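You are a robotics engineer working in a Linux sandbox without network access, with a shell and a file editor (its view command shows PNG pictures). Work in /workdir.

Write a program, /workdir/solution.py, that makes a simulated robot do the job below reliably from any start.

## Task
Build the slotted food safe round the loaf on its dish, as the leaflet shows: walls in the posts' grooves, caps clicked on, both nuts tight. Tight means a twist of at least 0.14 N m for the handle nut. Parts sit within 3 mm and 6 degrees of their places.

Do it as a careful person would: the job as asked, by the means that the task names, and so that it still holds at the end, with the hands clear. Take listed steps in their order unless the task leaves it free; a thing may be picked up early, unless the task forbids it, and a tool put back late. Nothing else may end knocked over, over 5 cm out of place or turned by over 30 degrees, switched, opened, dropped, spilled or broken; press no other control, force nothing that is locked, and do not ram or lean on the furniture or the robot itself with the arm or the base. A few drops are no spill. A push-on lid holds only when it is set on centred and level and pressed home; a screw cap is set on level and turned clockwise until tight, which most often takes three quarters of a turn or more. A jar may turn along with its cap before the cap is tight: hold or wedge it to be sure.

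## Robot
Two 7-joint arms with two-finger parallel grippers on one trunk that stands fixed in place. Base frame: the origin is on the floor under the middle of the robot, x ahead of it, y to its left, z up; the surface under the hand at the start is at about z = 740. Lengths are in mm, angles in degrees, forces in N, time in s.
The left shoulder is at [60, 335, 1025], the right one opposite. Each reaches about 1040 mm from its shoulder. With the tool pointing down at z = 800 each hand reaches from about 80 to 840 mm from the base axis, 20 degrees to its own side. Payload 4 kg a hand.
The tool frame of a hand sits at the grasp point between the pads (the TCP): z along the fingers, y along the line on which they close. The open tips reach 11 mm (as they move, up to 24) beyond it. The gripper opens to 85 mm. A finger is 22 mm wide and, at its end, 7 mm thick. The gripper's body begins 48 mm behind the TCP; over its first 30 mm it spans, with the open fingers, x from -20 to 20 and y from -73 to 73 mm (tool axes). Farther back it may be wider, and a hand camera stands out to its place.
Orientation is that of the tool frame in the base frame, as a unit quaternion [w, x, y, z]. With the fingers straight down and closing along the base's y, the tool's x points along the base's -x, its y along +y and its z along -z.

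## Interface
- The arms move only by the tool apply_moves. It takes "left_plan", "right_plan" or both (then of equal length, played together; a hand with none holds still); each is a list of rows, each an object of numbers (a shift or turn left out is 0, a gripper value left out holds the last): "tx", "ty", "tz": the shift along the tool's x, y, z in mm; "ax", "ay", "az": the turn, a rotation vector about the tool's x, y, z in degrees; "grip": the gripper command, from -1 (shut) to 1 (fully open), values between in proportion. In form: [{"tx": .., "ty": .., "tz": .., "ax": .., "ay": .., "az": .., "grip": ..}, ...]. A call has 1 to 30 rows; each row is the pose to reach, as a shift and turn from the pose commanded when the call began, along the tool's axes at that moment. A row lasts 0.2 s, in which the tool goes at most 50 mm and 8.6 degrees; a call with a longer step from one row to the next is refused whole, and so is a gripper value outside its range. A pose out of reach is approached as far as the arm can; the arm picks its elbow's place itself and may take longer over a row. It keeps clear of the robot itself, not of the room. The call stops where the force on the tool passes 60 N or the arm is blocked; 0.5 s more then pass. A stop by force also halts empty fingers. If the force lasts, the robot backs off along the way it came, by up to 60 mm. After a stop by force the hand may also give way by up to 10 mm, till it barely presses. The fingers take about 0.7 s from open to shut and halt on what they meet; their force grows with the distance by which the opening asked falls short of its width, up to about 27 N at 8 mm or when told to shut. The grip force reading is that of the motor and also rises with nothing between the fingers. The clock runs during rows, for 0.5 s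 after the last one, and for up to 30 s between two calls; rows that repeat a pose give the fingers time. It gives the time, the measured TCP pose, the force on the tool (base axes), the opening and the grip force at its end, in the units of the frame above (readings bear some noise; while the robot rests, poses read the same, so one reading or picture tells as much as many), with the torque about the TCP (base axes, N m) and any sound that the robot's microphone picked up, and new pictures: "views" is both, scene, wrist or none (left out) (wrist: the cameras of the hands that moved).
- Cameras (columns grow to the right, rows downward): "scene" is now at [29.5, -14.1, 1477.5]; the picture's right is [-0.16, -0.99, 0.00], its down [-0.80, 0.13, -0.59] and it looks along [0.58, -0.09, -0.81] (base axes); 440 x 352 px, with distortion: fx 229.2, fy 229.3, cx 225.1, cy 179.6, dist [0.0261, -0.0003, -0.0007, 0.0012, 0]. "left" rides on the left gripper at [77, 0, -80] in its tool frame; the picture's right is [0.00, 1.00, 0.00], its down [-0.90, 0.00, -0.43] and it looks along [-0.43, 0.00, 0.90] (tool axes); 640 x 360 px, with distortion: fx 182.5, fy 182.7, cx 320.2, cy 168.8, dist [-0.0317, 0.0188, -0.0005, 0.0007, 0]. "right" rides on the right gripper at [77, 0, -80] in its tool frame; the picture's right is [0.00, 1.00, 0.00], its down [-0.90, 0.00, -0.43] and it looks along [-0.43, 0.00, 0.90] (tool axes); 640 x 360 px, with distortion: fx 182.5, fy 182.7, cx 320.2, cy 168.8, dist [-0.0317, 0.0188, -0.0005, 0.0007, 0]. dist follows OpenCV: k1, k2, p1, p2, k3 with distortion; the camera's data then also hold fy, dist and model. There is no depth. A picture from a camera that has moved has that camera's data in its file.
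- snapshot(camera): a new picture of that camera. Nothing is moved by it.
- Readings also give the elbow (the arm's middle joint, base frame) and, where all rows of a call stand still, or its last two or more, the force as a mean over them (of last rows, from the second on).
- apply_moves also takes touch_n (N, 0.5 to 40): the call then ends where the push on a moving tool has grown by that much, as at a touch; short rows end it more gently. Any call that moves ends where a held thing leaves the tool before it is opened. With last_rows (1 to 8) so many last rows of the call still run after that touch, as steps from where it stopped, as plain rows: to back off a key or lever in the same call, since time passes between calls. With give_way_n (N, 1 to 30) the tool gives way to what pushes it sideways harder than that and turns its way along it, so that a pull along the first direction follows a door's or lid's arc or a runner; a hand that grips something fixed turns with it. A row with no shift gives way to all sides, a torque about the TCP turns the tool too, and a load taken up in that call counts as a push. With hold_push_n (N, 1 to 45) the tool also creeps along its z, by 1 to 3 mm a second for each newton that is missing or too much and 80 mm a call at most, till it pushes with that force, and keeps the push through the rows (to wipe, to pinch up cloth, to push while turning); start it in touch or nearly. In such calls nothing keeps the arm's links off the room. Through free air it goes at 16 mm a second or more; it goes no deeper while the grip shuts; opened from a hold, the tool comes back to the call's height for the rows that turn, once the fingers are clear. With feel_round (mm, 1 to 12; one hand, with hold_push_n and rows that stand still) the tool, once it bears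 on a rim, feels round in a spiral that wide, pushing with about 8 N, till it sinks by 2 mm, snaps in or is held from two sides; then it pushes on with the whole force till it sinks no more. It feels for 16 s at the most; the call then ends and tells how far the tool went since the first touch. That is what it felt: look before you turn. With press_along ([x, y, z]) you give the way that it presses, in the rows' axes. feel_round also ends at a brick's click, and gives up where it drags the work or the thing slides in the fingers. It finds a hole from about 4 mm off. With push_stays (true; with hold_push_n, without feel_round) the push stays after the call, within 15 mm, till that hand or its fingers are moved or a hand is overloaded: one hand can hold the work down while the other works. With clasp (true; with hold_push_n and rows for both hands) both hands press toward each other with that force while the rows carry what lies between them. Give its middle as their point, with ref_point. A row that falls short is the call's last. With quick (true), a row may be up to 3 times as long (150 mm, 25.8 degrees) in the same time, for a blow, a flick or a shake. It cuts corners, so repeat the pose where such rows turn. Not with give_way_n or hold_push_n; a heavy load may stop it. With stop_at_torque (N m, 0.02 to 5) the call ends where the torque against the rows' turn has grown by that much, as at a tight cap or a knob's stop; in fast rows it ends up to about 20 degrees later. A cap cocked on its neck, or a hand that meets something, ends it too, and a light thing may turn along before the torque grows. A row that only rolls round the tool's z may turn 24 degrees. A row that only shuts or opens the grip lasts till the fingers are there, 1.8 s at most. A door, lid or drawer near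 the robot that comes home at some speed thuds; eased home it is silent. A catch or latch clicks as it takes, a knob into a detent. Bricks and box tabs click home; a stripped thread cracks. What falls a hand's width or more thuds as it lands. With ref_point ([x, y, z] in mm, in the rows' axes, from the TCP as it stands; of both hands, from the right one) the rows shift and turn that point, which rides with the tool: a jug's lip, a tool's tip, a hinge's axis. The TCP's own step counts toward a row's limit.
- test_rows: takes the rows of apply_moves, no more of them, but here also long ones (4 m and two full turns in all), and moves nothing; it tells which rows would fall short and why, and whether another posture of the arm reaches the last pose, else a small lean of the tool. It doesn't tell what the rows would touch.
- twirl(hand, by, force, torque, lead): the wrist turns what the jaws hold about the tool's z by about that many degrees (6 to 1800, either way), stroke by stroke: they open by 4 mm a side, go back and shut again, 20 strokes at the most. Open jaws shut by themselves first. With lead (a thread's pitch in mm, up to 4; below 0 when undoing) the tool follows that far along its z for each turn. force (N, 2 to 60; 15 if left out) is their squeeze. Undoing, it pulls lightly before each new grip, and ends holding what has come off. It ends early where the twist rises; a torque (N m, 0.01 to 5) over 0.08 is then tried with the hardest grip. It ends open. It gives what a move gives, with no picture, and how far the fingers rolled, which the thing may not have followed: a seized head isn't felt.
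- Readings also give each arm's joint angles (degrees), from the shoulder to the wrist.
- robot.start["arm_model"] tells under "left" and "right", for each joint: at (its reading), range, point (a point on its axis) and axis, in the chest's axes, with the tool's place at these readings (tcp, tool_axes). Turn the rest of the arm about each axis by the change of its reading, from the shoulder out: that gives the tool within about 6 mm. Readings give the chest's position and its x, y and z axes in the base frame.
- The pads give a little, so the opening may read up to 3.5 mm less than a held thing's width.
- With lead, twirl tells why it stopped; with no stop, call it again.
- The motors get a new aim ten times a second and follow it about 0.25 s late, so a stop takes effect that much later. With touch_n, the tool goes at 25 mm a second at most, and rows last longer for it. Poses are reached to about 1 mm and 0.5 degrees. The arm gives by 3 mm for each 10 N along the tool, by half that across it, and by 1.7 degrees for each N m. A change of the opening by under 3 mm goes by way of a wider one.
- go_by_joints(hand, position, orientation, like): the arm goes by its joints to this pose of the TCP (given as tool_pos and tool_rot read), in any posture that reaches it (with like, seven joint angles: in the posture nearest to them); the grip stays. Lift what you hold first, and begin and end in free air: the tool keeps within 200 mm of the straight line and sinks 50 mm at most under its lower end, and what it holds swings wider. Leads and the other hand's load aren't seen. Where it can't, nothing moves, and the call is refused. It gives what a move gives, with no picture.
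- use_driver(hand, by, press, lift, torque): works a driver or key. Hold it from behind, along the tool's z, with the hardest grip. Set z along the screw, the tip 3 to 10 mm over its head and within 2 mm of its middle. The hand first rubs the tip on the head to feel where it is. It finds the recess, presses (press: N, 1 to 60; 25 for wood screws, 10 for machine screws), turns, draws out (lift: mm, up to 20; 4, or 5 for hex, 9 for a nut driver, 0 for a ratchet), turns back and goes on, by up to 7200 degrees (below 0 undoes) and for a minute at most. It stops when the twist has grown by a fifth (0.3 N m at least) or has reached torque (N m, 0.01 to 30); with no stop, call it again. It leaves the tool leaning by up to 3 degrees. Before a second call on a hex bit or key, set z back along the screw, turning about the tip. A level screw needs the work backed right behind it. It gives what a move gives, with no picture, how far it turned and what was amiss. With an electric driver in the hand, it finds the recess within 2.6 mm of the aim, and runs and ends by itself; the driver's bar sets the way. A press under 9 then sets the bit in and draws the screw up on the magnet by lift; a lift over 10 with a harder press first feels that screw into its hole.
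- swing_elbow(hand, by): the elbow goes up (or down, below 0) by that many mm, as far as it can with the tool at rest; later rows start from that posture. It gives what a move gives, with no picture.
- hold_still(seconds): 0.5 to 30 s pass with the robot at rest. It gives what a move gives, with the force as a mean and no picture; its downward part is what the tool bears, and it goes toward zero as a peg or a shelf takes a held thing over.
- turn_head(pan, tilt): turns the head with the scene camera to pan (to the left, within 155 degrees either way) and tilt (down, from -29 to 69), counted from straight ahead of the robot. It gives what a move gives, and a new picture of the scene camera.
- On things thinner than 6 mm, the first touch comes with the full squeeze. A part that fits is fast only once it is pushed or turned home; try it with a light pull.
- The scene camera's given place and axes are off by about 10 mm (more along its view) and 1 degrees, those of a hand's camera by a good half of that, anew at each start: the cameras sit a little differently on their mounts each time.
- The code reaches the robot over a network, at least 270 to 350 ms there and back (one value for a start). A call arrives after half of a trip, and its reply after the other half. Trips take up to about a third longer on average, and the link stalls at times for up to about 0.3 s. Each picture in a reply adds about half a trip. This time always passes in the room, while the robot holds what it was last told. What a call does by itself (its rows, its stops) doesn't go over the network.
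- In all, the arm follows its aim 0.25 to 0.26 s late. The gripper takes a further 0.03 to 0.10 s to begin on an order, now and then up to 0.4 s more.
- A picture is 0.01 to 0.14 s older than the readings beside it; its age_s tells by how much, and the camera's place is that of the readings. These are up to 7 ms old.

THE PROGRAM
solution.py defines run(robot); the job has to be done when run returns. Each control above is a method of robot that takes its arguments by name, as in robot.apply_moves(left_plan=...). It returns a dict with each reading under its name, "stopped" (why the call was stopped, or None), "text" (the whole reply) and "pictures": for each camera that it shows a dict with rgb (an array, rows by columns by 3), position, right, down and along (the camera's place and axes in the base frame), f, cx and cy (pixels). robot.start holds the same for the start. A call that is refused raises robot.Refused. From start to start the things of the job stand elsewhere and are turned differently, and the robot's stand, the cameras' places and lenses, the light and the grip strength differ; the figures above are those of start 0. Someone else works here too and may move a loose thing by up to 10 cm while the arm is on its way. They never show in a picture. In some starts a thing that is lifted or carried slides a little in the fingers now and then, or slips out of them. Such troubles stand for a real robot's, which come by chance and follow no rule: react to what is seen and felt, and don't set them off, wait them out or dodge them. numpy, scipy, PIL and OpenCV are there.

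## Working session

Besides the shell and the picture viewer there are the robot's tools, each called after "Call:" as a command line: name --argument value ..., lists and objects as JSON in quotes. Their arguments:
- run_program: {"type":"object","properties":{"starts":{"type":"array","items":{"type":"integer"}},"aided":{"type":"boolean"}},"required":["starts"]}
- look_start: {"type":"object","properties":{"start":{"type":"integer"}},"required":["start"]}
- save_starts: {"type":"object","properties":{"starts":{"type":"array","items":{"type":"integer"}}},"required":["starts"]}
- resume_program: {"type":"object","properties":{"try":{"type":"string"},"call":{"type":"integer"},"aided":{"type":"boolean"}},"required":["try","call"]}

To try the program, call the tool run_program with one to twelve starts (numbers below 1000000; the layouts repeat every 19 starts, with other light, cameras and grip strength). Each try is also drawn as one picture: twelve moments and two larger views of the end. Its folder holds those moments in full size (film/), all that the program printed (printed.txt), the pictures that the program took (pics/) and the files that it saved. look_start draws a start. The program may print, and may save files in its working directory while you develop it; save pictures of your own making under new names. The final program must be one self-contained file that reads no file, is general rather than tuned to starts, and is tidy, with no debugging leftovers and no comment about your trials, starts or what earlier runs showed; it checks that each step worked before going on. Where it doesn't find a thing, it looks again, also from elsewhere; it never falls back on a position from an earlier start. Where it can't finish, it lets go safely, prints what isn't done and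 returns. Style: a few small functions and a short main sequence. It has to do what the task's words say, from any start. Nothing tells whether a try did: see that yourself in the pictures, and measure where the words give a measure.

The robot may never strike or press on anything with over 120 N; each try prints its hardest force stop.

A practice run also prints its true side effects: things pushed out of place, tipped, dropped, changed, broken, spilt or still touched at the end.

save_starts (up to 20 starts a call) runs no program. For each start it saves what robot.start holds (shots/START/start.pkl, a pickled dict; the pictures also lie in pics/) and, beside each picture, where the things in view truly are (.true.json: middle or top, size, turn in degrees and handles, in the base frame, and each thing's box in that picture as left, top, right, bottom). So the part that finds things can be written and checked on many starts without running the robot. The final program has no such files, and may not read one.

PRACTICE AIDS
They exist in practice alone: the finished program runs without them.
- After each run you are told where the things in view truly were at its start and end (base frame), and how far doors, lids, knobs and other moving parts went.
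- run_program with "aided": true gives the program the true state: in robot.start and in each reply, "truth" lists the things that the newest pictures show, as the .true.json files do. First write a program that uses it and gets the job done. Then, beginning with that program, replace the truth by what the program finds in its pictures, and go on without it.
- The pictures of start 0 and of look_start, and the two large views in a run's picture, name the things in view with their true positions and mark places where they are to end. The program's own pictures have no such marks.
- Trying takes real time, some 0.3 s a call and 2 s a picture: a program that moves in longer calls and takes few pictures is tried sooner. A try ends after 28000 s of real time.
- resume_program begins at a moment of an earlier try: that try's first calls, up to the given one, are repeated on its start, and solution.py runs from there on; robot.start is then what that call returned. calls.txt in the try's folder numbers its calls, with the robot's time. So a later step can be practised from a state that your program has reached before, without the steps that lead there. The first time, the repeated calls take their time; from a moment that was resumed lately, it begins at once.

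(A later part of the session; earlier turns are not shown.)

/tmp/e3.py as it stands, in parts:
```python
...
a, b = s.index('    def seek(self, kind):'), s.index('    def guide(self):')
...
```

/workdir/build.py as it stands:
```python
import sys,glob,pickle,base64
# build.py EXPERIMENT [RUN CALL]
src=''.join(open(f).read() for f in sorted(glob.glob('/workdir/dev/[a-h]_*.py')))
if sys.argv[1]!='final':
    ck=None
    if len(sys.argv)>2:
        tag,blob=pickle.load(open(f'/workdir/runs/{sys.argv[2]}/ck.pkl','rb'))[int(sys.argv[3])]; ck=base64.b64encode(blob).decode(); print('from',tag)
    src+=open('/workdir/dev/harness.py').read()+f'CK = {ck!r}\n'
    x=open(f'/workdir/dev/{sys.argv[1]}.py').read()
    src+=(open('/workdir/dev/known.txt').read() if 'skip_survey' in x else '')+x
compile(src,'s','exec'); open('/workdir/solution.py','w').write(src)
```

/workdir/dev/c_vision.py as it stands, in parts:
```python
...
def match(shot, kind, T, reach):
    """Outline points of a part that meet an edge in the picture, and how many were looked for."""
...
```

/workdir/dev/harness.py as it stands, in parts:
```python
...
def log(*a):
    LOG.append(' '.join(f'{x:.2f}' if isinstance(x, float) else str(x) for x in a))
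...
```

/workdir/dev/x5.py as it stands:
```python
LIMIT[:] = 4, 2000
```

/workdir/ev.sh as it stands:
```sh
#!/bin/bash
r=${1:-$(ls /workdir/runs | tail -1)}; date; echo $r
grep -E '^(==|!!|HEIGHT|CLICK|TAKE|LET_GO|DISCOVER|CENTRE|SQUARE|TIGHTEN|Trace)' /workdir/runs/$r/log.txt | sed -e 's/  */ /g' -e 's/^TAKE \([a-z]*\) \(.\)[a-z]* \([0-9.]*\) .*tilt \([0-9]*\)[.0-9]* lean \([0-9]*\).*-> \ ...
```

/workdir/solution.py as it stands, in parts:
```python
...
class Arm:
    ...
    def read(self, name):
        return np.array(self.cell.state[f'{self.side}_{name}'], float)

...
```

```bash
cd /workdir && ./ev.sh; grep -n -A70 '^TIGHTEN' runs/034_start137/log.txt | grep -v '^--' | cut -c1-200 | head -70
```

```text
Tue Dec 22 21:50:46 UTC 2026
034_start137
dish l c0.50 t0 l0>0  h-0.59 #44 w168
 loaf l c1.41 t0 l10>10  h-0.16 #61 w234
 CENTRE [ 0. 0. 16. 0. 0. 0.] #65 w241
 post l c0.18 t0 l0>0  h-0.51 #78 w291
 post l c0.38 t0 l0>0  h-0.66 #91 w352
 post l c0.43 t0 l10>10  h-0.28 #104 w405
 post l c0.44 t0 l10>10  h-0.80 #120 w503
 wall l c0.42 t2 l2>0  h-1.00 #135 w564
 wall r c0.21 t2 l10>10  h-0.17 #152 w646
 wall r c0.49 t2 l10>10  h-0.22 #166 w731
 wall l c0.49 t3 l20>20  h-1.62 #191 w920
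 SQUARE [-75. -75. 12. 0. 0. -0.] #193 w924
 SQUARE [ 75. 75. 12. 0. 0. 180.] #196 w932
 SQUARE [-75. 75. 12. -0. -0. -90.] #199 w940
 SQUARE [ 75. -75. 12. 0. 0. 90.] #205 w959
 roof l c0.54 t0 l10>10  h0.05 #222 w1016
 cap r c1.22 t0 l0>0  h-0.06 CLICK True #241 w1078
 cap r c1.27 t0 l0>0  h0.03 CLICK True #257 w1125
 cap l c2.04 t0 l12>12  h0.46 CLICK True #275 w1176
 cap l c3.25 t0 l24>24  h-0.01 CLICK True #292 w1220
 handle l c0.06 t7 l7>0  h-1.06 #309 w1264
 nut r c6.71 t43 l27>40 STOP !! TROUBLE in take the fingers missed the nut LET_GO nut r c0.57 t32 l32>0  h-0.37 #342 w1350
 nut r c6.59 t0 l35>35 STOP #356 w1405
 nut r c0.78 t0 l12>12  h-0.11 #372 w1450
 TIGHTEN [-62. 0. 113. 0. 0. 0.] #395 w1775
 TIGHTEN [ 62. 0. 113. 0. 0. 0.] #426 w2191
 #427 w2200
 631:TIGHTEN [-62.   0. 113.   0.   0.   0.]
632-#373 t879 apply r 5  [468.8  41.6 929.4] F [ 0.  -0.7  0.3] M [0.01 0.   0.  ] op 29.40 0.10  e [-0.2  0.4  0.9] 0.1
633-#374 look right
634-   fit roof share 0.96 169 shift [-0.1  0.1 -0. ] turn [ 0.   0.  -0.1] at [470.1 -20.3 847. ] yaw -88.68
635-   fit nut share 1.00 52 shift [ 0.2  0.2 -0.2] turn [-0.   0.   0.3] at [468.9  41.9 862.5] yaw -88.39
636-#375 t882 apply r 10 {'touch_n': 6} [469.4  41.3 883.7] F [0.3 0.  0. ] M [-0.05  0.   -0.01] op 29.40 0.10  e [0.4 0.  0.2] 0.2
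637-#376 t893 apply r 30 {'stop_at_torque': 0.1} [469.   41.7 883.9] F [-0.3  0.3  0.2] M [0.01 0.01 0.  ] op 22.00 14.00  e [0.  0.4 0.4] 0.3
638-#377 t904 apply r 30 {'stop_at_torque': 0.1} [468.4  41.8 884. ] F [ 0.8  0.1 -0.3] M [-0.01  0.03 -0.01] op 21.40 11.60  e [-0.6  0.5  0.5] 0.2
639-#378 t915 apply r 30 {'stop_at_torque': 0.1} [467.9  41.6 883.6] F [0.9 0.2 0.6] M [-0.01 -0.01  0.  ] op 21.40 11.40  e [-1.1  0.3  0.1] 0.2
640-#379 t926 apply r 30 {'stop_at_torque': 0.1} [468.3  40.8 883.7] F [-0.2 -0.1 -0.6] M [ 0.03  0.05 -0.02] op 21.90 13.50  e [-0.7 -0.5  0.2] 0.3
641-#380 t936 apply r 30 {'stop_at_torque': 0.1} [468.4  41.9 883.4] F [ 0.  -0.8 -0.1] M [-0.02 -0.02 -0.01] op 20.40 10.20  e [-0.6  0.6 -0.1] 0.2
642-#381 t948 apply r 30 {'stop_at_torque': 0.1} [468.9  41.4 883.5] F [-0.4 -0.1  0.3] M [-0.09 -0.01 -0.02] op 21.30 12.60  e [-0.1  0.1 -0. ] 0.3
643-#382 t959 apply r 30 {'stop_at_torque': 0.1} [468.3  41.  883.3] F [-0.5 -0.8  0.6] M [-0.08  0.05  0.  ] op 21.90 13.80  e [-0.7 -0.3 -0.2] 0.3
644-#383 t968 apply r 28 {'stop_at_torque': 0.1} [468.8  40.9 883.1] F [-1.   0.  -0.3] M [0.01 0.   0.  ] op 21.50 15.10  e [-0.2 -0.4 -0.4] 0.3
645-#384 t977 apply r 28 {'stop_at_torque': 0.1} [469.2  41.4 883.4] F [ 0.6 -0.3  0.8] M [ 0.04 -0.03 -0.01] op 20.60 10.50  e [ 0.2  0.1 -0.1] 0.1
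646-#385 t986 apply r 28 {'stop_at_torque': 0.1} [469.1  41.8 883.3] F [-0.8  0.2  0. ] M [ 0.   -0.01 -0.05] op 21.70 14.20 stopped in row 27 (right hand): the torque grew by the amount asked; the co
647-#386 t988 apply r 3  [470.1  40.8 883.3] F [-0.3  0.5 -0.6] M [ 0.01  0.02 -0.01] op 29.80 0.10  e [ 1. -1.  0.] 0.3 JOINTS [ 10.  67. -82.  76.  66.  88.  36.] model [  0.  62. 258.] short False
648-#387 t989 apply r 1  [470.   40.8 883.5] F [0.  0.1 0.2] M [0.02 0.   0.01] op 21.50 31.70  e [ 0.9 -1.   0.2] 0.2 JOINTS [ 10.  67. -82.  76.  66.  88.  36.] model [  0.  62. 258.] short False
649-#388 t990 apply r 1  [470.   40.8 883.5] F [0.1 0.2 5.8] M [-0.08  0.06  0.04] op 21.50 32.10  e [ 0.9 -1.   4.2] 0.2 JOINTS [ 10.  67. -82.  76.  66.  88.  36.] model [  0.  62. 258.] short False
650-#389 t992 apply r 2  [469.7  40.9 883.5] F [ 1.  -0.2  7. ] M [-0.09  0.15  0.2 ] op 21.50 31.90  e [ 0.6 -0.9  4.2] 0.3 JOINTS [ 10.  66. -81.  76.  65.  88.  33.] model [  0.  62. 254.] short Fa
651-#390 t993 apply r 2  [469.7  41.1 883.4] F [ 0.  -0.7  6.9] M [-0.05  0.05  0.21] op 21.50 31.70  e [ 0.6 -0.7  4.1] 0.4 JOINTS [ 10.  66. -81.  76.  64.  87.  29.] model [  0.  62. 250.] short Fa
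652-#391 t994 apply r 2  [469.5  41.  883.5] F [ 0.7 -1.1  6.3] M [-0.07  0.1   0.17] op 21.50 32.00  e [ 0.4 -0.8  4.2] 0.5 JOINTS [ 10.  66. -80.  76.  64.  86.  25.] model [  0.  62. 246.] short Fa
653-#392 t996 apply r 2  [469.5  41.  883.5] F [-0.1 -0.6  6. ] M [-0.04  0.08  0.32] op 21.50 32.00  e [ 0.4 -0.8  4.2] 0.6 JOINTS [ 10.  66. -80.  76.  64.  87.  21.] model [  0.  62. 242.] short Fa
654-#393 t998 apply r 2  [469.4  40.9 883.3] F [ 0.   0.3 -0.3] M [-0.01  0.    0.01] op 29.60 0.00  e [ 0.3 -0.9 -0.2] 0.1 JOINTS [ 10.  66. -80.  76.  64.  87.  21.] model [  0.  62. 242.] short Fal
655-#394 t999 apply r 5  [469.8  40.8 927.4] F [1.2 0.3 0.3] M [ 0.01 -0.01  0.  ] op 29.60 0.00  e [ 0.7 -1.  -1.1] 0.2 JOINTS [ 11.  62. -81.  72.  61.  90.  23.] model [  0.  68. 242.] short False
656-#395 look right
657-   fit roof share 0.98 175 shift [-0.6 -0.1  0. ] turn [ 0.   0.  -0.4] at [469.4 -20.3 847. ] yaw -89.06
658-   fit nut share 0.98 51 shift [ 0.1  0.2 -0.8] turn [-0.  -0.   0.1] at [468.5  41.8 856.2] yaw -88.94
659-== CK 395 tighten wall 1775 cpu 70
660:TIGHTEN [ 62.   0. 113.   0.   0.   0.]
661-#396 t1002 apply r 7  [474.1 -83.  927.1] F [ 0.9  1.2 -0.1] M [ 0.01  0.05 -0.02] op 29.60 0.00  e [ 3.3 -0.2 -1.4] 0.3 JOINTS [ -8.  59. -85.  88.  58.  87.  13.] model [  0.  61. 240.] short Fa
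662-#397 look right
663-   fit roof share 1.00 150 shift [0.1 0.2 0. ] turn [ 0.   0.  -0.3] at [469.5 -20.1 847. ] yaw -89.37
664-   fit nut share 0.98 42 shift [-0.  -0.  -0.1] turn [ 0.   0.  -0.4] at [470.2 -82.1 862.6] yaw -89.78
665-#398 t1004 go_by r   [470.7 -82.4 928.2] F [-0.6  0.1  0. ] M [-0.01  0.   -0.01] op 29.60 0.00 
666-#399 t1007 apply r 10 {'touch_n': 6} [470.6 -82.5 884.1] F [ 0.2  0.9 -0.4] M [ 0.03  0.03 -0.02] op 29.60 0.00  e [-0.1  0.   0.6] 0.2 JOINTS [ -7.  59. -78.  92.  59.  79.  12.] model [  0.  54.
667-#400 t1018 apply r 30 {'stop_at_torque': 0.1} [469.9 -82.2 883.6] F [ 0.2 -0.7  0.4] M [-0.04  0.03  0.  ] op 22.00 13.00  e [-0.8  0.3  0.1] 0.1
668-#401 t1029 apply r 30 {'stop_at_torque': 0.1} [470.8 -81.7 883.3] F [ 0.8  0.1 -0.6] M [0.01 0.02 0.  ] op 21.50 11.90  e [ 0.1  0.8 -0.2] 0.3
669-#402 t1040 apply r 30 {'stop_at_torque': 0.1} [470.3 -82.  882.9] F [ 1.3 -0.9  0.3] M [-0.04 -0.03  0.  ] op 20.30 9.90  e [-0.4  0.5 -0.6] 0.2
670-#403 t1051 apply r 30 {'stop_at_torque': 0.1} [470.7 -82.6 883.8] F [ 0.6 -0.6 -0.7] M [0.06 0.1  0.01] op 22.00 15.40  e [ 0.  -0.1  0.3] 0.5
671-#404 t1062 apply r 30 {'stop_at_torque': 0.1} [470.8 -82.5 883.6] F [-1.  -1.5 -0.6] M [ 0.01 -0.01  0.01] op 21.40 12.50  e [0.1 0.  0.1] 0.3
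672-#405 t1073 apply r 30 {'stop_at_torque': 0.1} [470.2 -82.  883.4] F [ 0.  -0.6  0. ] M [0.02 0.06 0.  ] op 20.30 9.70  e [-0.5  0.5 -0.1] 0.3
673-#406 t1084 apply r 30 {'stop_at_torque': 0.1} [471.1 -82.7 883.1] F [ 0.6 -0.3 -0.4] M [ 0.01  0.04 -0.03] op 22.00 15.60  e [ 0.4 -0.2 -0.4] 0.3
674-#407 t1092 apply r 28 {'stop_at_torque': 0.1} [470.6 -82.2 883.1] F [ 0.   0.3 -0.1] M [-0.01  0.08 -0.06] op 21.10 12.30  e [-0.1  0.3 -0.4] 0.3
675-#408 t1102 apply r 28 {'stop_at_torque': 0.1} [470.3 -82.3 883.5] F [-1.  -0.4 -0.8] M [ 0.01 -0.02 -0.03] op 20.90 11.20  e [-0.4  0.2  0. ] 0.3
676-#409 t1111 apply r 28 {'stop_at_torque': 0.1} [470.5 -82.2 883.7] F [ 0.9 -0.1 -0.5] M [-0.03 -0.03 -0.03] op 21.90 15.80 stopped in row 28 (right hand): the torque grew by the amount asked; the c
677-#410 t1113 apply r 3  [470.3 -82.1 883.1] F [ 0.3 -0.6  0. ] M [ 0.   -0.02  0.04] op 30.60 0.20  e [-0.2  0.1 -0.6] 0.4 JOINTS [ -8.  68. -91.  92.  68.  90.  31.] model [  0.  54. 264.] short Fa
678-#411 t1114 apply r 1  [470.5 -81.9 884.1] F [ 0.1 -0.7  2.1] M [-0.05  0.    0.  ] op 22.00 31.30  e [0.  0.3 0.4] 0.1 JOINTS [ -8.  68. -90.  92.  68.  90.  31.] model [  0.  54. 264.] short Fals
679-#412 t1115 apply r 1  [470.5 -81.8 884. ] F [-0.9 -1.3  8.4] M [-0.04  0.04  0.  ] op 22.00 32.30  e [0.  0.4 4.3] 0.1 JOINTS [ -8.  68. -90.  92.  68.  90.  31.] model [  0.  54. 264.] short Fals
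680-#413 t1116 apply r 2  [470.5 -81.8 884. ] F [-0.6 -0.1  8. ] M [-0.03  0.05  0.11] op 22.00 31.30  e [0.  0.4 4.3] 0.4 JOINTS [ -8.  67. -90.  92.  67.  89.  28.] model [  0.  54. 260.] short Fals
681-#414 t1118 apply r 2  [470.5 -81.7 884. ] F [ 0.5 -0.8  8.5] M [-0.03  0.05  0.09] op 22.00 31.60  e [0.  0.5 4.3] 0.6 JOINTS [ -8.  67. -89.  92.  67.  88.  24.] model [  0.  54. 256.] short Fals
682-#415 t1119 apply r 2  [470.5 -81.8 884. ] F [ 0.  -0.2  9.9] M [-0.02  0.05  0.14] op 22.00 31.80  e [0.  0.4 4.3] 0.8 JOINTS [ -8.  67. -89.  92.  67.  88.  20.] model [  0.  54. 253.] short Fals
683-#416 t1120 apply r 2  [470.5 -81.5 884. ] F [ 0.6 -0.1  8.2] M [0.   0.02 0.19] op 22.00 32.10  e [0.  0.7 4.3] 0.8 JOINTS [ -8.  66. -88.  92.  66.  88.  17.] model [  0.  54. 248.] short False
684-#417 t1121 apply r 2  [470.5 -81.4 883.7] F [-0.1  0.4  6.7] M [0.   0.02 0.19] op 22.00 31.30  e [0.  0.8 4. ] 0.8 JOINTS [ -8.  66. -88.  92.  66.  87.  13.] model [  0.  54. 245.] short False
685-#418 t1122 apply r 2  [470.4 -81.9 883.3] F [1.  0.7 7.2] M [ 0.   -0.01  0.11] op 21.70 31.80  e [-0.1  0.3  3.6] 0.3 JOINTS [ -8.  65. -87.  92.  65.  86.   9.] model [  0.  53. 240.] short Fals
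686-#419 t1124 apply r 2  [470.5 -82.  883.1] F [-0.3 -0.2  9. ] M [-0.05  0.06  0.04] op 21.70 31.60  e [0.  0.2 3.4] 0.5 JOINTS [ -8.  65. -87.  92.  65.  86.   5.] model [  0.  54. 236.] short Fals
687-#420 t1125 apply r 2  [470.5 -81.8 882.8] F [0.7 0.4 8.6] M [-0.04  0.    0.05] op 21.40 31.10  e [0.  0.4 3.1] 0.7 JOINTS [ -8.  64. -86.  92.  65.  85.   2.] model [  0.  53. 232.] short False
688-#421 t1126 apply r 2  [470.4 -82.  882.6] F [-0.9 -0.1  6.8] M [-0.05  0.01 -0.04] op 20.70 32.10  e [-0.1  0.2  2.9] 0.3 JOINTS [ -8.  64. -85.  92.  64.  85.  -2.] model [  0.  54. 228.] short F
689-#422 t1128 apply r 2  [470.4 -82.  882.4] F [0.5 0.6 4.5] M [-0.01  0.07  0.22] op 20.30 31.70  e [-0.1  0.2  2.7] 0.7 JOINTS [ -8.  63. -84.  92.  63.  84.  -5.] model [  0.  54. 225.] short Fals
690-#423 t1129 apply r 2  [470.3 -81.9 882.4] F [ 0.2 -1.   6.4] M [-0.07  0.01  0.28] op 20.30 32.10  e [-0.2  0.3  2.7] 0.8 JOINTS [ -8.  63. -85.  92.  64.  84. -10.] model [  0.  53. 221.] short F
691-#424 t1131 apply r 2  [469.8 -82.3 883.4] F [-0.3 -0.6 -0.4] M [-0.01 -0.01  0.01] op 29.70 0.00  e [-0.7 -0.1 -0.1] 0.3 JOINTS [ -8.  63. -84.  92.  63.  84. -10.] model [  0.  53. 220.] short Fa
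692-#425 t1132 apply r 4  [470.1 -82.5 929.2] F [-0.3 -0.5  0.7] M [0.   0.   0.02] op 29.70 0.00  e [-0.5 -0.3  0.7] 0.3 JOINTS [ -8.  60. -87.  89.  60.  88.  -8.] model [  0.  61. 220.] short False
693-#426 look right
694-   fit roof share 1.00 147 shift [-0.4 -0.2  0. ] turn [ 0.   0.  -0.2] at [469.1 -20.3 847. ] yaw -89.55
695-   fit nut share 0.93 44 shift [-0.2  0.1 -0.2] turn [ 0.  -0.  -0.3] at [469.4 -82.2 856.8] yaw -89.85
696-== CK 426 tighten wall 2191 cpu 71
697-#427 t1138 apply r 20  [ 333.1 -600.8 1032.7] F [ 0.  -0.1  0. ] M [ 0.02  0.   -0.03] op 29.70 0.00  e [ 2.7 -0.4  2.7] 0.4 JOINTS [ -92.   54. -107.   95.   52.  101.   69.] model [  0.  72. 304
698-== CK 427 end wall 2200 cpu 71
```

View /workdir/runs/034_start137/film.png

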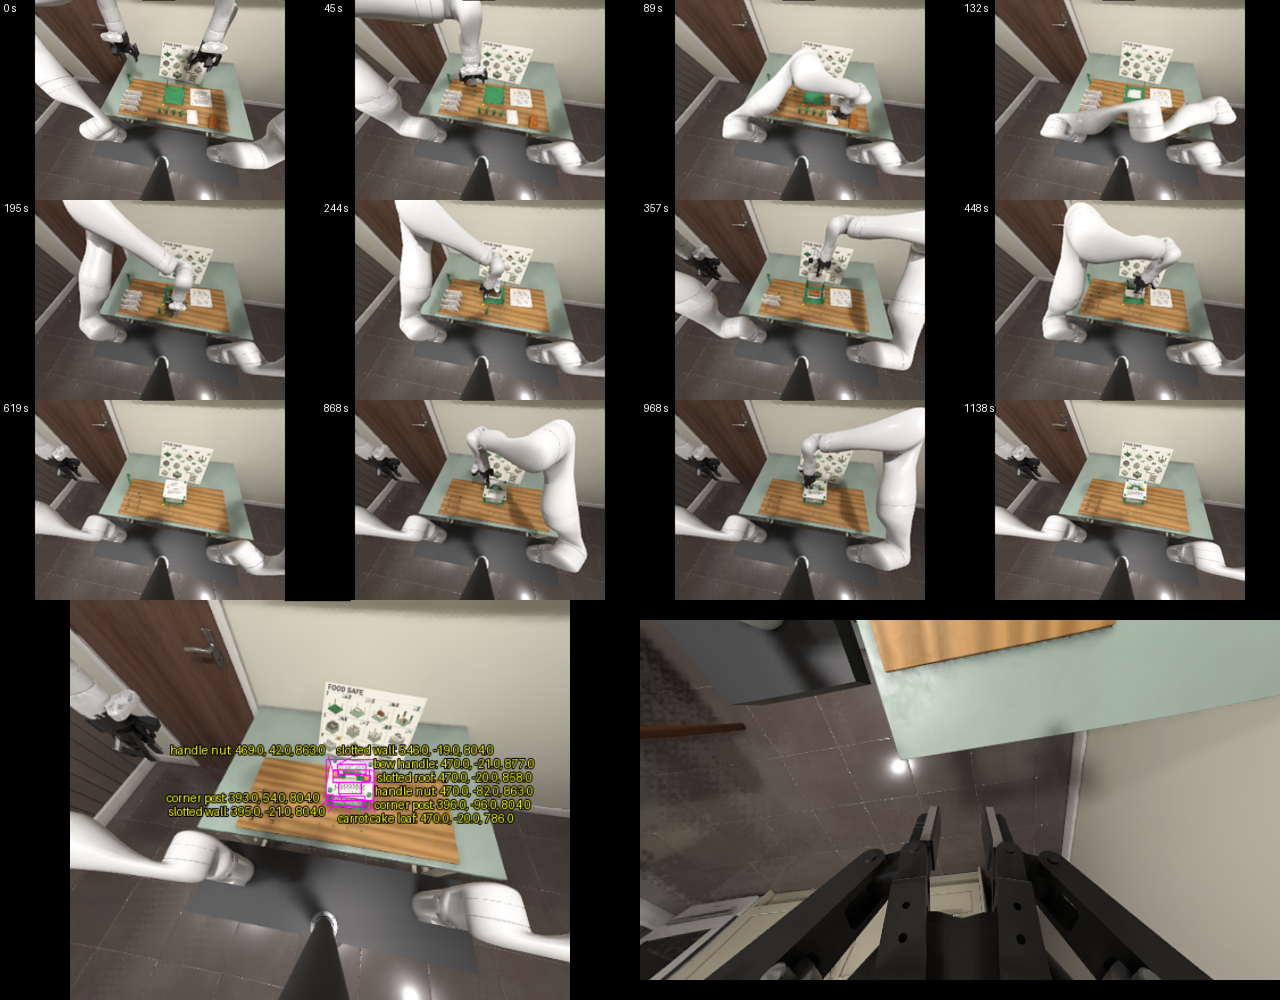

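Call:
run_program --starts '[138]'

```text
start 138: the program ran to its end; ended at 1084 s after 403 calls; force stops 0; side effects: none; picture: runs/035_start138/film.png
truly, at the start (base frame, mm): cake dish middle [354.0, -451.0, 758.0], turned 90.0 degrees; carrot cake loaf middle [327.0, -599.0, 770.0], turned 33.0 degrees; corner post middle [337.0, -70.0, 792.0], turned -90.0 degrees; corner post middle [337.0, -128.0, 792.0], turned -180.0 degrees; corner post middle [337.0, -186.0, 792.0], turned 90.0 degrees; corner post middle [337.0, -244.0, 792.0], turned 0.0 degrees; slotted wall middle [319.0, 170.0, 792.0], turned -90.0 degrees; slotted wall middle [364.0, 170.0, 792.0], turned -90.0 degrees; slotted wall middle [409.0, 170.0, 792.0], turned -90.0 degrees; slotted wall middle [454.0, 170.0, 792.0], turned -90.0 degrees; slotted roof middle [537.0, -405.0, 761.0], turned -87.0 degrees; bow handle middle [558.0, 171.0, 776.0], turned -99.0 degrees; rod cap middle [542.0, -12.0, 758.0], turned -62.0 degrees; rod cap middle [447.0, -19.0, 758.0], turned 104.0 degrees; rod cap middle [695.0, 169.0, 748.0], turned -107.0 degrees; rod cap middle [514.0, 254.0, 758.0], turned -1.0 degrees
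truly, at the end (base frame, mm): cake dish middle [522.0, -169.0, 770.0], turned 89.0 degrees; carrot cake loaf middle [523.0, -169.0, 786.0], turned 89.0 degrees; corner post middle [446.0, -243.0, 804.0], turned -1.0 degrees; corner post middle [449.0, -93.0, 804.0], turned -91.0 degrees; corner post middle [596.0, -246.0, 804.0], turned 89.0 degrees; slotted wall middle [598.0, -171.0, 804.0], turned -91.0 degrees; slotted wall middle [447.0, -168.0, 804.0], turned -91.0 degrees; slotted wall middle [523.0, -94.0, 804.0], turned 179.0 degrees; slotted wall middle [521.0, -245.0, 804.0], turned -1.0 degrees; slotted roof middle [523.0, -169.0, 858.0], turned -92.0 degrees; bow handle middle [522.0, -170.0, 877.0], turned -92.0 degrees; rod cap middle [596.0, -246.0, 859.0], turned -62.0 degrees; rod cap middle [446.0, -243.0, 859.0], turned 103.0 degrees; rod cap middle [449.0, -93.0, 859.0], turned -109.0 degrees; rod cap middle [599.0, -96.0, 859.0], turned -108.0 degrees; handle nut middle [521.0, -231.0, 863.0], turned -130.0 degrees
```

```bash
cd /workdir && ./ev.sh; cat > tq.sh <<'EOF'
#!/bin/bash
r=${1:-$(ls /workdir/runs | tail -1)}
awk '/^TIGHTEN/{printf "\nnut: "; on=1} on&&/apply . 2  /{match($0,/M \[[^]]*\]/); s=substr($0,RSTART+3,RLENGTH-4); n=split(s,a," "); printf "%s ", a[n]} on&&/stop_at_torque/{printf ($0~/stopped/?"S ":".")} on&&/fit nut/{match($0,/at \[[^]]*\]/); printf "%s ", substr($0,RSTART,RLENGTH)}' /workdir/runs/$r/log.txt; echo
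EOF
chmod +x tq.sh; ./tq.sh
```

```text
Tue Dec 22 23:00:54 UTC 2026
035_start138
dish r c1.71 t0 l10>10  h-0.25 #47 w281
 loaf r c1.61 t2 l11>10  h-0.17 #65 w365
 CENTRE [ 0. -0. 16. 0. 0. 180.] #69 w378
 post r c0.43 t0 l10>10  h-0.37 #85 w503
 post r c0.43 t0 l10>10  h-0.43 #98 w600
 post r c0.48 t0 l10>10  h-0.27 #111 w706
 post r c0.51 t0 l10>10  h-0.15 #124 w805
 wall r c0.00 t0 l0>0  h0.42 #138 w929
 wall r c0.04 t3 l3>0  h-0.31 #152 w1048
 wall r c0.06 t2 l2>0  h-0.42 #168 w1167
 wall r c0.26 t3 l3>0  h-2.29 #182 w1275
 SQUARE [-75. -75. 12. 0. 0. -0.] #184 w1285
 SQUARE [ 75. 75. 12. 0. 0. 180.] #187 w1298
 SQUARE [ 75. -75. 12. 0. 0. 90.] #189 w1305
 SQUARE [-75. 75. 12. -0. -0. -90.] #192 w1317
 roof r c0.16 t0 l0>0  h0.18 #207 w1397
 cap r c1.21 t0 l0>0  h-0.21 CLICK True #224 w1510
 cap r c1.28 t0 l0>0  h-0.10 CLICK True #241 w1613
 cap l c1.27 t0 l0>0  h0.08 CLICK True #260 w1711
 cap l c2.14 t0 l12>12  h-1.16 CLICK True #278 w1842
 handle l c0.42 t0 l20>20  h-0.90 #296 w1937
 nut l c5.38 t90 l32>58 STOP #309 w2032
 nut l c0.40 t0 l0>0  h0.70 #324 w2108
 nut l c2.63 t36 l19>24  h-1.27 #344 w2361
 TIGHTEN [ 62. -0. 113. 0. 0. 0.] #369 w2974
 TIGHTEN [-62. -0. 113. 0. 0. 180.] #402 w3577
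 #403 w3586
 
nut: at [ 523.9 -107.9  862.9] .........S 0.09 0.17 0.22 0.26 0.02 at [ 524.8 -106.6  857.1] 
nut: at [ 521.3 -231.3  862.3] ..........S 0.12 0.18 0.22 0.18 0.13 0.11 0.1 0.05 -0.04 -0.05 0.18 0.28 0.01 at [ 520.6 -231.2  856.5] 
```

View /workdir/runs/035_start138/film.png

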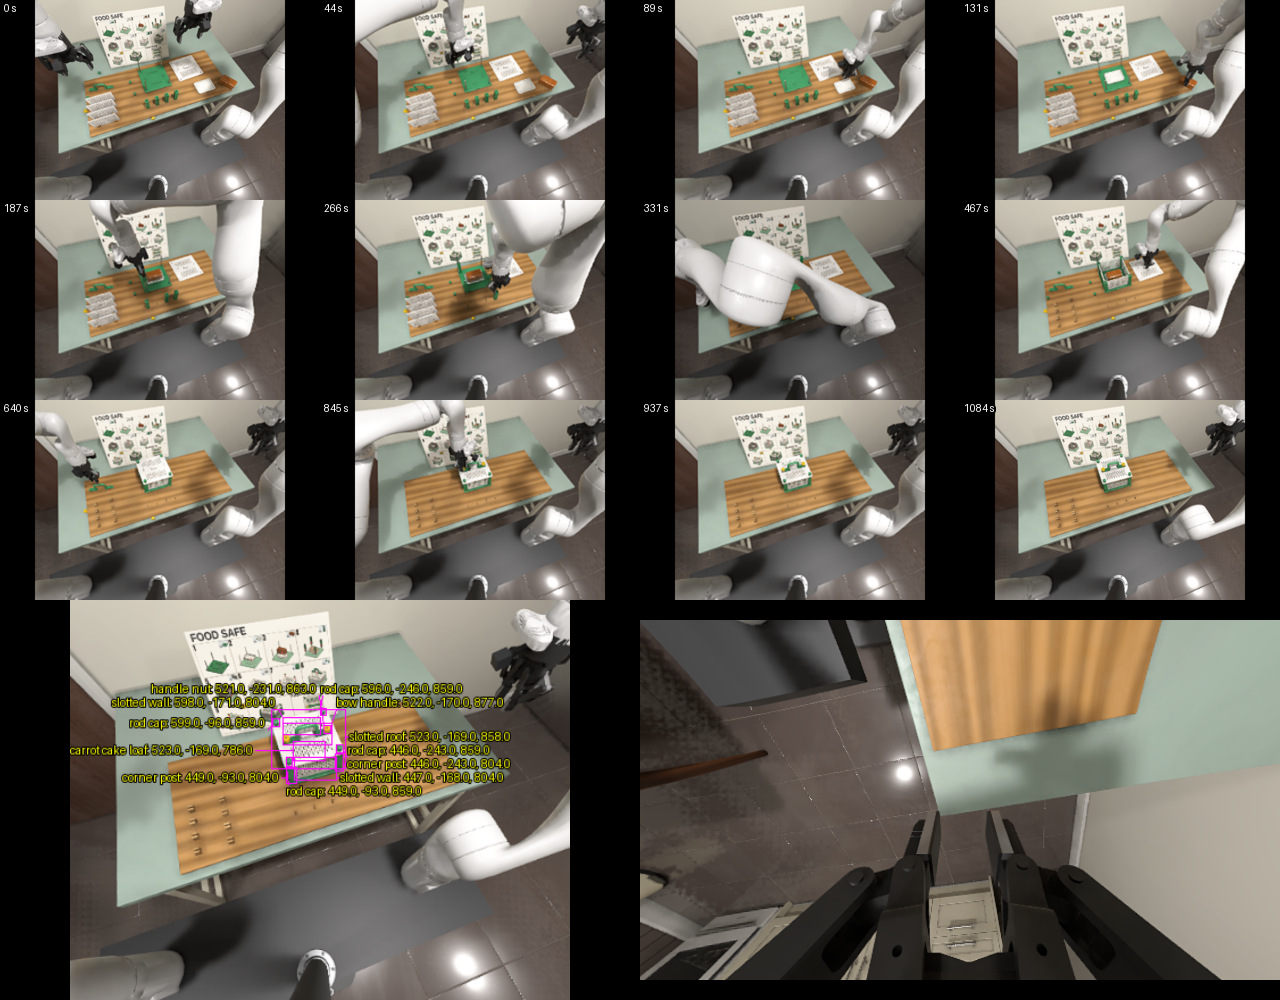

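```bash
cd /workdir && cat dev/c_vision.py
```

```text
# ---------------------------------------------------------------- pictures

HAND_CAMERA = pose((77, 0, -80), (0, -25.48, 0)) @ pose(turn=(0, 0, 90))


def ramp(value, low, high):
    return np.clip((value - low) / (high - low), 0, 1).astype(np.float32)


def sample(image, uv):
    uv = np.asarray(uv, np.float32)
    return cv2.remap(image, uv[..., 0], uv[..., 1], cv2.INTER_LINEAR, borderMode=cv2.BORDER_REPLICATE)


class Camera:
    """What has been learnt of a camera: how it sits on its mount, and its colour cast."""

    def __init__(self):
        self.mount = np.eye(4)
        self.cast = np.zeros(2)


class Shot:
    def __init__(self, picture, camera):
        self.camera = camera
        self.rgb = picture['rgb'].astype(np.float32)
        u, _, v = np.linalg.svd(np.array([picture['right'], picture['down'], picture['along']], float).T)
        self.given = pose(picture['position'])
        self.given[:3, :3] = u @ v
        self.focal = np.array([picture['f'], picture.get('fy', picture['f'])])
        self.centre = np.array([picture['cx'], picture['cy']])
        self.dist = np.array(picture.get('dist', np.zeros(5)), float)
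        self.tool = self.given @ inv(HAND_CAMERA)
        self.things = []            # what is known to stand about
        self.colours = {}

    @property
    def place(self):
        return self.given @ self.camera.mount

    def project(self, points, place=None):
        q = carry(inv(self.place if place is None else place), points)
        xy = np.clip(q[..., :2] / np.maximum(q[..., 2:], 1.0), -4, 4)
        x, y = xy[..., 0], xy[..., 1]
        k1, k2, p1, p2, k3 = self.dist
        r = x * x + y * y
        g = 1 + r * (k1 + r * (k2 + r * k3))
        bent = np.stack([x * g + 2 * p1 * x * y + p2 * (r + 2 * x * x), y * g + p1 * (r + 2 * y * y) + 2 * p2 * x * y], -1)
        return bent * self.focal + self.centre

    def inside(self, uv, margin=1):
        return ((uv >= margin) & (uv <= np.array(self.rgb.shape[1::-1]) - 1 - margin)).all(-1)

    @cached_property
    def ratios(self):
        log = np.log(cv2.GaussianBlur(self.rgb, (0, 0), 0.6) + 8)
        return log[..., [0, 2]] - log[..., [1]]

    def likeness(self, colour):
        """How much each pixel is of a colour, from 0 to 1."""
        key = colour, *self.camera.cast
        if key not in self.colours:
            self.colours[key] = self.colour_map(colour)
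        return self.colours[key]

    def colour_map(self, colour):
        red, blue = np.moveaxis(self.ratios - self.camera.cast, -1, 0)
        level = self.rgb.max(-1)
        if colour == 'green':
            return ramp(-red - blue, 0.3, 0.75) * ramp(-red, 0.02, 0.2)
        if colour == 'yellow':
            return ramp(-blue - 2 * red, 0.08, 0.3) * (ramp(-blue, 0.3, 0.5) * 0.6 + ramp(-blue, 0.55, 1.1) * 0.4) * ramp(red, -0.15, 0.0)
        if colour == 'dark':
            return 1 - ramp(level, 40, 150)
        if colour == 'brown':
            return ramp(red + 0.6 * blue, 0.04, 0.1) * ramp(red, 0.15, 0.3)
        if colour == 'wood':
            return ramp(red, 0.05, 0.15) * ramp(-blue, 0.2, 0.32)
        pale = ramp(blue, -0.36, -0.15) * ramp(red, -0.35, -0.2) * ramp(level, 40, 110)
        if colour == 'rim':
            return pale * ramp(cv2.morphologyEx(np.log(self.rgb.min(-1) + 20), cv2.MORPH_TOPHAT, np.ones((7, 7))), 0.05, 0.4)
        return pale * (0.3 + 0.7 * np.maximum(ramp(red + blue, -0.135, -0.075), ramp(level, 225, 245)))

    def shows(self, points, kind, T):
        """Which points of a part are not hidden by other things."""
        others = [thing for thing in self.things if thing.kind is not kind or norm((thing.at - T)[:3, 3]) > 15]
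        return ~np.any([np.zeros(len(points), bool)] + [thing.hides(self.place[:3, 3], carry(T, points)) for thing in others], 0)

    def cover(self, parts):
        """The pixels that these parts hide."""
        mask = np.zeros(self.rgb.shape[:2], np.uint8)
        for part in parts:
            for cloud in [np.vstack(part.kind.pieces)] if part.kind.pieces else []:
                points = carry(part.at, cloud)
                points = points[carry(inv(self.place), points)[:, 2] > 30]
                if len(points) > 2:
                    cv2.fillConvexPoly(mask, cv2.convexHull(self.project(points).round().astype(np.int32)), 1)
        return cv2.dilate(mask, np.ones((5, 5)))


# ---------------------------------------------------------------- fitting outlines

def outline(shot, cloud, T):
    """Points (in the part's frame) along the outline of a convex piece, with their pixels and outward normals."""
    q = carry(inv(shot.place) @ T, cloud)
    if q[:, 2].min() < 10:
        return np.zeros((0, 3)), np.zeros((0, 2)), np.zeros((0, 2))
    plane = q[:, :2] / q[:, 2:] * shot.focal
    hull = cv2.convexHull(plane.astype(np.float32), returnPoints=False).ravel()
    hull = np.r_[hull, hull[0]]
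    run = np.r_[0, np.cumsum(np.linalg.norm(np.diff(plane[hull], axis=0), axis=1) + 1e-9)]
    at = np.linspace(0, run[-1], int(np.clip(run[-1] / 2, 12, 300)), endpoint=False) + 0.01
    side = np.clip(np.searchsorted(run, at) - 1, 0, len(hull) - 2)
    share = ((at - run[side]) / (run[side + 1] - run[side]))[:, None]
    a, b = cloud[hull[side]], cloud[hull[side + 1]]
    points = a + (b - a) * share
    uv = shot.project(carry(T, points))
    along = shot.project(carry(T, points + (b - a) * 0.01)) - uv
    normal = np.c_[along[:, 1], -along[:, 0]] / (np.linalg.norm(along, axis=1, keepdims=True) + 1e-12)
    keep = shot.inside(uv, 3)
    return points[keep], uv[keep], normal[keep]


def find_edges(shot, likeness, uv, normal, reach):
    """How far along each normal the part ends, and whether such an edge is there at all.

    Within a short reach, a sharp edge also counts where the same colour goes on behind it."""
    t = np.arange(-reach - 3, reach + 3.01, 0.5)
    line = uv[:, None] + normal[:, None] * t[:, None]
    like, rgb = sample(likeness, line), sample(shot.rgb, line)
    rgb -= 0.6 * rgb.mean(-1, keepdims=True)    # so that the edge of a shadow counts for less
    inner, outer = (like[:, :-12] + like[:, 2:-10]) / 2, (like[:, 10:-2] + like[:, 12:]) / 2
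    slope = cv2.GaussianBlur(np.linalg.norm(rgb[:, 2:] - rgb[:, :-2], axis=2), (5, 1), 1.0)
    before, here, after = slope[:, 4:-6], slope[:, 5:-5], slope[:, 6:-4]
    step = np.maximum(inner - outer, 0.35 * np.minimum(inner, outer) * (here > 3.5) * (reach <= 3))
    merit = step * np.sqrt(here) * (here >= before) * (here > after) * (1 - 0.3 * (t[6:-6] / reach) ** 2)
    k = (np.arange(len(uv)), merit.argmax(1))
    shift = 0.25 * (before[k] - after[k]) / np.minimum(before[k] - 2 * here[k] + after[k], -1e-6)
    return t[6:-6][k[1]] + shift, (merit[k] > 0) & (step[k] > 0.25)


def facing(shot, rings, T):
    """Those of a part's rings, on its top or its underside, that the camera looks at."""
    eye = (inv(T) @ shot.place)[:3, 3]
    return [ring for ring in rings if between(eye - ring[0], UP if ring[0, 2] else -UP) < 65]


def match(shot, kind, T, reach):
    """Outline points of a part that meet an edge in the picture, and how many were looked for."""
    traces = [(*outline(shot, cloud, T), sign, dark) for clouds, sign, dark in
              ((kind.pieces, 1, False), (facing(shot, kind.holes, T), -1, False), (facing(shot, kind.sockets, T), 1, True)) for cloud in clouds]
    points, uv, normal, dark = map(np.concatenate, zip(*[(points, uv, normal * sign, np.full(len(uv), dark)) for points, uv, normal, sign, dark in traces]))
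    seen = shot.shows(points, kind, T) | (kind is PADS)
    offset, good = np.zeros(len(uv)), np.zeros(len(uv), bool)
    for these, colour in ((seen & ~dark, kind.colour), (seen & dark, 'dark')):
        if these.any():
            offset[these], good[these] = find_edges(shot, shot.likeness(colour), uv[these], normal[these], reach)
    return points[good], (uv + normal * offset[:, None])[good], normal[good], int(seen.sum())


def tamed(miss, scale):
    """Misses as they count in a sum of squares: large ones hardly more than small ones."""
    return np.sign(miss) * scale * np.sqrt(np.log1p((miss / scale) ** 2))


@dataclass
class Fit:
    at: np.ndarray
    met: int                        # outline points that lie on an edge of a picture
    shown: int                      # outline points in view

    @property
    def share(self):
        return self.met / max(self.shown, 1)

    @property
    def score(self):
        return self.met - (self.shown - self.met) / 2


CLOSE, MEDIUM, WIDE = (3, 2, 1.5), (8, 5, 3, 2, 1.5), (24, 16, 8, 5, 3, 2, 1.5, 1.5)


def fit(shots, kind, T, spread, reaches=MEDIUM, frame=None, riders=(), camera=None):
    """The pose near T at which a part's outline best meets the pictures' edges, looked for within these reaches in turn.

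    spread tells how far the pose may be off along and about each axis of frame (the part's own, if left out).
    riders are other parts that move with it, each as its kind and its pose in the part's frame.
    With camera, that camera's mount is fitted too, with the help of the open pads in its pictures."""
    frame = T if frame is None else frame
    views = [(shot, what, at) for shot in shots for what, at in [(kind, np.eye(4)), *riders]]
    pads = [(shot, PADS, shot.tool) for shot in shots if camera]
    scale = np.r_[spread, (10, 10, 10, 1, 1, 1) if camera else np.zeros(6), 0.3]
    free = scale > 0
    mount = camera.mount if camera else None

    def unpack(x):
        full = np.zeros(13)
        full[free] = x * scale[free]
        if camera:
            camera.mount = mount @ pose(full[6:9], full[9:12])
        return frame @ pose(full[:3], full[3:6]) @ inv(frame) @ T, full[12]

    def misses(x):
        part, swell = unpack(x)
        return np.concatenate([((shot.project(carry(at if what is PADS else part @ at, points)) - uv) * normal).sum(1)
                               + swell * (what is not PADS) for shot, what, at, points, uv, normal, _ in matches])

    x = np.zeros(free.sum())
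    for reach in reaches:
        part = unpack(x)[0]
        matches = [(shot, what, at, *match(shot, what, at if what is PADS else part @ at, reach))
                   for shot, what, at in views + (pads if reach < 6 else [])]
        trust = min(1.0, np.sqrt(30 * len(matches) / (len(misses(x)) + 1)))
        x = least_squares(lambda y: np.r_[trust * tamed(misses(y), max(reach / 4, 0.4)), 0.5 * y], x, max_nfev=8).x
    return Fit(unpack(x)[0], int((np.abs(misses(x)) < 0.8).sum()), sum(shown for *_, shown in matches))


def refit(shots, kind, T, spread, reaches=MEDIUM, **options):
    """The fit near T or, where that is clearly better, one from a wider search."""
    near = fit(shots, kind, T, spread, reaches, **options)
    wide = near if near.share > 0.7 else fit(shots, kind, T, 4 * np.array(spread), WIDE[1:], **options)
    return wide if wide.share > near.share + 0.12 and wide.met > 1.2 * near.met else near


def hollow(shots, kind, T):
    """From -1 to 1: whether the pictures show a black hole where the part would show its socket."""
    depths = []
    for shot in shots:
        for socket in facing(shot, kind.sockets, T):
            middle = socket.mean(0)
            inner, rim = (sample(shot.rgb[..., 1] + 10, shot.project(carry(T, middle + (socket - middle) * size))[None]) for size in (0.4, 1.6))
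            depths.append(np.log(np.median(rim) / inner.mean()))
    return np.clip(np.mean(depths) / 0.4 - 1, -1, 1) if depths else 0


def fit_tumbled(shots, kind, T):
    """The best fit of a small round part near T, whichever way up it lies; on its side, it likely points as it does at T."""
    fits = []
    for tilt in (0, *kind.tumbles):
        for yaw in range(0, 360, 60) if tilt % 180 else [0]:
            frame = flat(kind.middle(fits[0].at if fits else T), yaw)
            start = kind.centred(frame @ pose(turn=(0, tilt, 0)))
            free = (0, 12, 20) if tilt % 180 else (0, 0, 0)
            fits.append(fit(shots, kind, start, (6, 6, 6, *free), MEDIUM if fits else WIDE[1:], frame))

    def merit(found):
        axis = found.at[:3, 2]
        return found.score / max(found.shown, 1) + 0.4 * hollow(shots, kind, found.at) + 0.08 * (abs(axis[2]) > 0.9999) + 0.12 * axis[:2] @ T[:2, 2]
    return max(fits, key=merit)


def quarter_turned(shots, kind, T):
    """Of the four quarter turns of a square part, the one at which its marks lie on dark places."""
    turns, dark = [T @ flat((0, 0, 0), yaw) for yaw in (0, 90, 180, 270)], np.zeros(4)
    for shot in shots:
        pits = cv2.morphologyEx(np.log(shot.rgb[..., 1] + 20), cv2.MORPH_BLACKHAT, np.ones((9, 9)))
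        uv = np.array([shot.project(carry(turn, kind.marks)) for turn in turns])
        if shot.inside(uv).all():
            dark += sample(pits, uv).mean(1)
    return turns[dark.argmax()]


def best_views(shots, kind, T, known, count=5):
    """The nearest pictures in which neither the hand nor a known thing hides the part."""
    corners = carry(T, np.vstack(kind.pieces))[None]

    def worth(shot):
        uv, free = shot.project(corners), cv2.blur(shot.rgb.max(-1), (7, 7)) * (1 - shot.cover(known))
        return (shot.inside(uv, 4) & (sample(free, uv) > 50)).mean() ** 2 / norm((shot.place - T)[:3, 3])
    return sorted(shots, key=worth)[-count:]


# ---------------------------------------------------------------- maps of the table

class Chart:
    """A level grid over the table, onto which pictures are laid."""

    def __init__(self, centre, half, step, level=BOARD):
        self.step, self.level = step, level
        self.xy = np.stack(np.meshgrid(*[c + np.arange(-h, h + step / 2, step) for c, h in zip(centre[:2], half)], indexing='ij'), -1)

    def lay(self, shot, image, z):
        """The picture's values at height z, and where the picture shows that place."""
        uv = shot.project(np.dstack([self.xy, np.full(self.xy.shape[:2], z)]))
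        return sample(image, uv), shot.inside(uv)

    def agreed(self, shots, colour, z, known=()):
        """The share of the pictures that show the colour there, of those in which nothing known hides the place."""
        votes = 0
        for shot in shots:
            like = shot.likeness(colour)
            free = 1 - shot.cover(known)
            both, seen = self.lay(shot, np.dstack([like, np.maximum(like, ramp(shot.rgb.max(-1), 50, 80))]) * free[..., None], z)
            votes = votes + both * seen[..., None]
        return votes[..., 0] / (votes[..., 1] + 0.5)

    def stencil(self, patch, yaw, open_back):
        """Weights that give the mean inside a patch less the mean round it."""
        _, _, length, width, rim = patch
        count = int((np.hypot(length, width) / 2 + 2 * rim) / self.step) + 2
        axis = np.arange(-count, count + 1) * self.step
        local = np.dstack(np.meshgrid(axis, axis, indexing='ij')) @ flat((0, 0, 0), yaw)[:2, :2]
        out = (np.abs(local) - (length / 2, width / 2)).max(-1)
        inner = ramp(-out, -1, 1)
        outer = ramp(out, 1, 3) * (out < rim + 3) * (local[..., 1] < (width / 2 if open_back else np.inf))
        return inner / inner.sum() - outer / outer.sum()

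    def search(self, shots, kind, known):
        """The places that look most like the part, best first, as (score, pose)."""
        layers = [self.agreed(shots, colour, self.level + z, known) for colour, z, *_ in kind.patches]
        best, turn = np.zeros(self.xy.shape[:2], np.float32), np.zeros(self.xy.shape[:2])
        for yaw in np.arange(-120, -60, 2) if kind in (LEAFLET, PLANK) else np.arange(0, 180, min(30, 400 / kind.size[0])):
            score = np.min([cv2.filter2D(layer, -1, self.stencil(patch, yaw, kind is LEAFLET))
                            for layer, patch in zip(layers, kind.patches)], 0)
            turn[score > best], best = yaw, np.maximum(best, score)
        while best.max() > 0.12:
            index = np.unravel_index(best.argmax(), best.shape)
            T = flat((*self.xy[index], self.level), turn[index])
            yield float(best[index]), T
            local = np.abs((self.xy - T[:2, 3]) @ T[:2, :2])
            best[(local < np.multiply(kind.size[:2], 0.9) + 6).all(-1)] = 0


def rough_base(shots):
    return next(Chart((550, 0), (350, 500), 4).search(shots, BASE, []))[1]


def gauge(shots, base):
    """Learns a hand camera's colour cast from the table and its mount from the base. Gives the base's pose."""
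    camera = shots[0].camera
    plate, table = Chart(base[:3, 3], (60, 60), 8), Chart(base[:3, 3], (260, 520), 8)
    for chart, z, colour, within in ((plate, BOARD + PLATE, (-0.66, -0.40), 9), (table, TABLE, (-0.08, -0.09), 0.07)):
        laid = [chart.lay(shot, np.dstack([shot.ratios - colour, shot.rgb.max(-1)]), z) for shot in shots]
        casts = np.concatenate([values[seen & (values[..., 2] > 70), :2] for values, seen in laid])
        camera.cast = np.median(casts[np.abs(casts - camera.cast).max(1) < within], 0)
    return fit(shots, BASE, base, BASE.loose, WIDE, camera=camera).at


def detect(shots, kind, count, chart, known):
    """Fits for up to count parts of a kind, apart from the known ones."""
    start = {LEAFLET: pose((0, -12, -8), (-27, 0, 0)), PLANK: pose((TABLE - BOARD) * UP)}.get(kind, np.eye(4))
    ranked = []
    for score, T in itertools.islice(chart.search(shots, kind, known), count + 2 * (kind in KIT)):
        views = best_views(shots, kind, T, known) if kind in KIT else shots
        found = fit(views, kind, T @ start, kind.loose)
        found.at = quarter_turned(views, kind, found.at) if kind.marks else found.at
        ranked.append((score + found.share / 2, found))
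    return [found for _, found in sorted(ranked, key=lambda pair: -pair[0])[:count]]


def detect_fallen(shots, kind, chart, known):
    """Fits for a part that lies or leans anyhow."""
    look, falls = LYING.get(kind, (kind, [(0, 0, 0)]))
    slants = [(0, 0, 0)] + [sign * np.array(slant) for sign in (-1, 1) for slant in ((25, 0, 0), (0, 20, 0), (55, 0, 0), (0, 45, 0))]
    for _, T in itertools.islice(chart.search(shots, look, known), 0 if kind.tumbles else 2):
        views = best_views(shots, kind, kind.centred(T @ pose(turn=falls[0])), known)
        for fall, slant in itertools.product(falls, slants):
            start = kind.resting(kind.centred(T @ pose(turn=slant) @ pose(turn=fall)), chart.level)
            yield fit(views, kind, start, (15,) * 6, WIDE, flat(kind.middle(start)))
```

```bash
cd /workdir && python3 build.py final && (python3 -m pyflakes solution.py 2>&1 | head); python3 - <<'EOF'
import ast,re
s=open('/workdir/solution.py').read(); t=ast.parse(s)
names=[n.name for n in ast.walk(t) if isinstance(n,(ast.FunctionDef,ast.ClassDef))]+[x.id for n in t.body if isinstance(n,ast.Assign) for g in n.targets for x in ast.walk(g) if isinstance(x,ast.Name)]
print([n for n in set(names) if len(re.findall(r'\b'+n+r'\b',s))<2])
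print(max(len(l) for l in s.split('\n')), [l for l in s.split('\n') if 'print(' in l or 'open(' in l or 'truth' in l])
EOF
head -5 runs/035_start138/calls.txt | cut -c1-300; ls runs/035_start138 runs/035_start138/pics | head -30
```

```text
python3.13: No module named pyflakes
[]
162 ["            print(f'Trouble: {trouble}')", '        print(f\'Not done: {", ".join(kind.name for kind in todo)} ({trouble})\')']
1 3.4 s go_by_joints
2 8.1 s go_by_joints
3 11.0 s apply_moves
4 11.3 s snapshot
5 14.5 s apply_moves
runs/035_start138:
calls.txt
ck.pkl
film
film.png
log.txt
pics
pics.pkl
printed.txt
solution.py

runs/035_start138/pics:
000_left.json
000_left.png
000_right.json
000_right.png
000_scene.json
000_scene.png
005_right.json
005_right.png
008_right.json
008_right.png
010_right.json
010_right.png
013_right.json
013_right.png
015_right.json
015_right.png
018_right.json
018_right.png
```

```bash
cd /workdir && echo 'LIMIT[:] = 9, 2600' > dev/x5.py && python3 build.py x5
```

```text
(no output)
```

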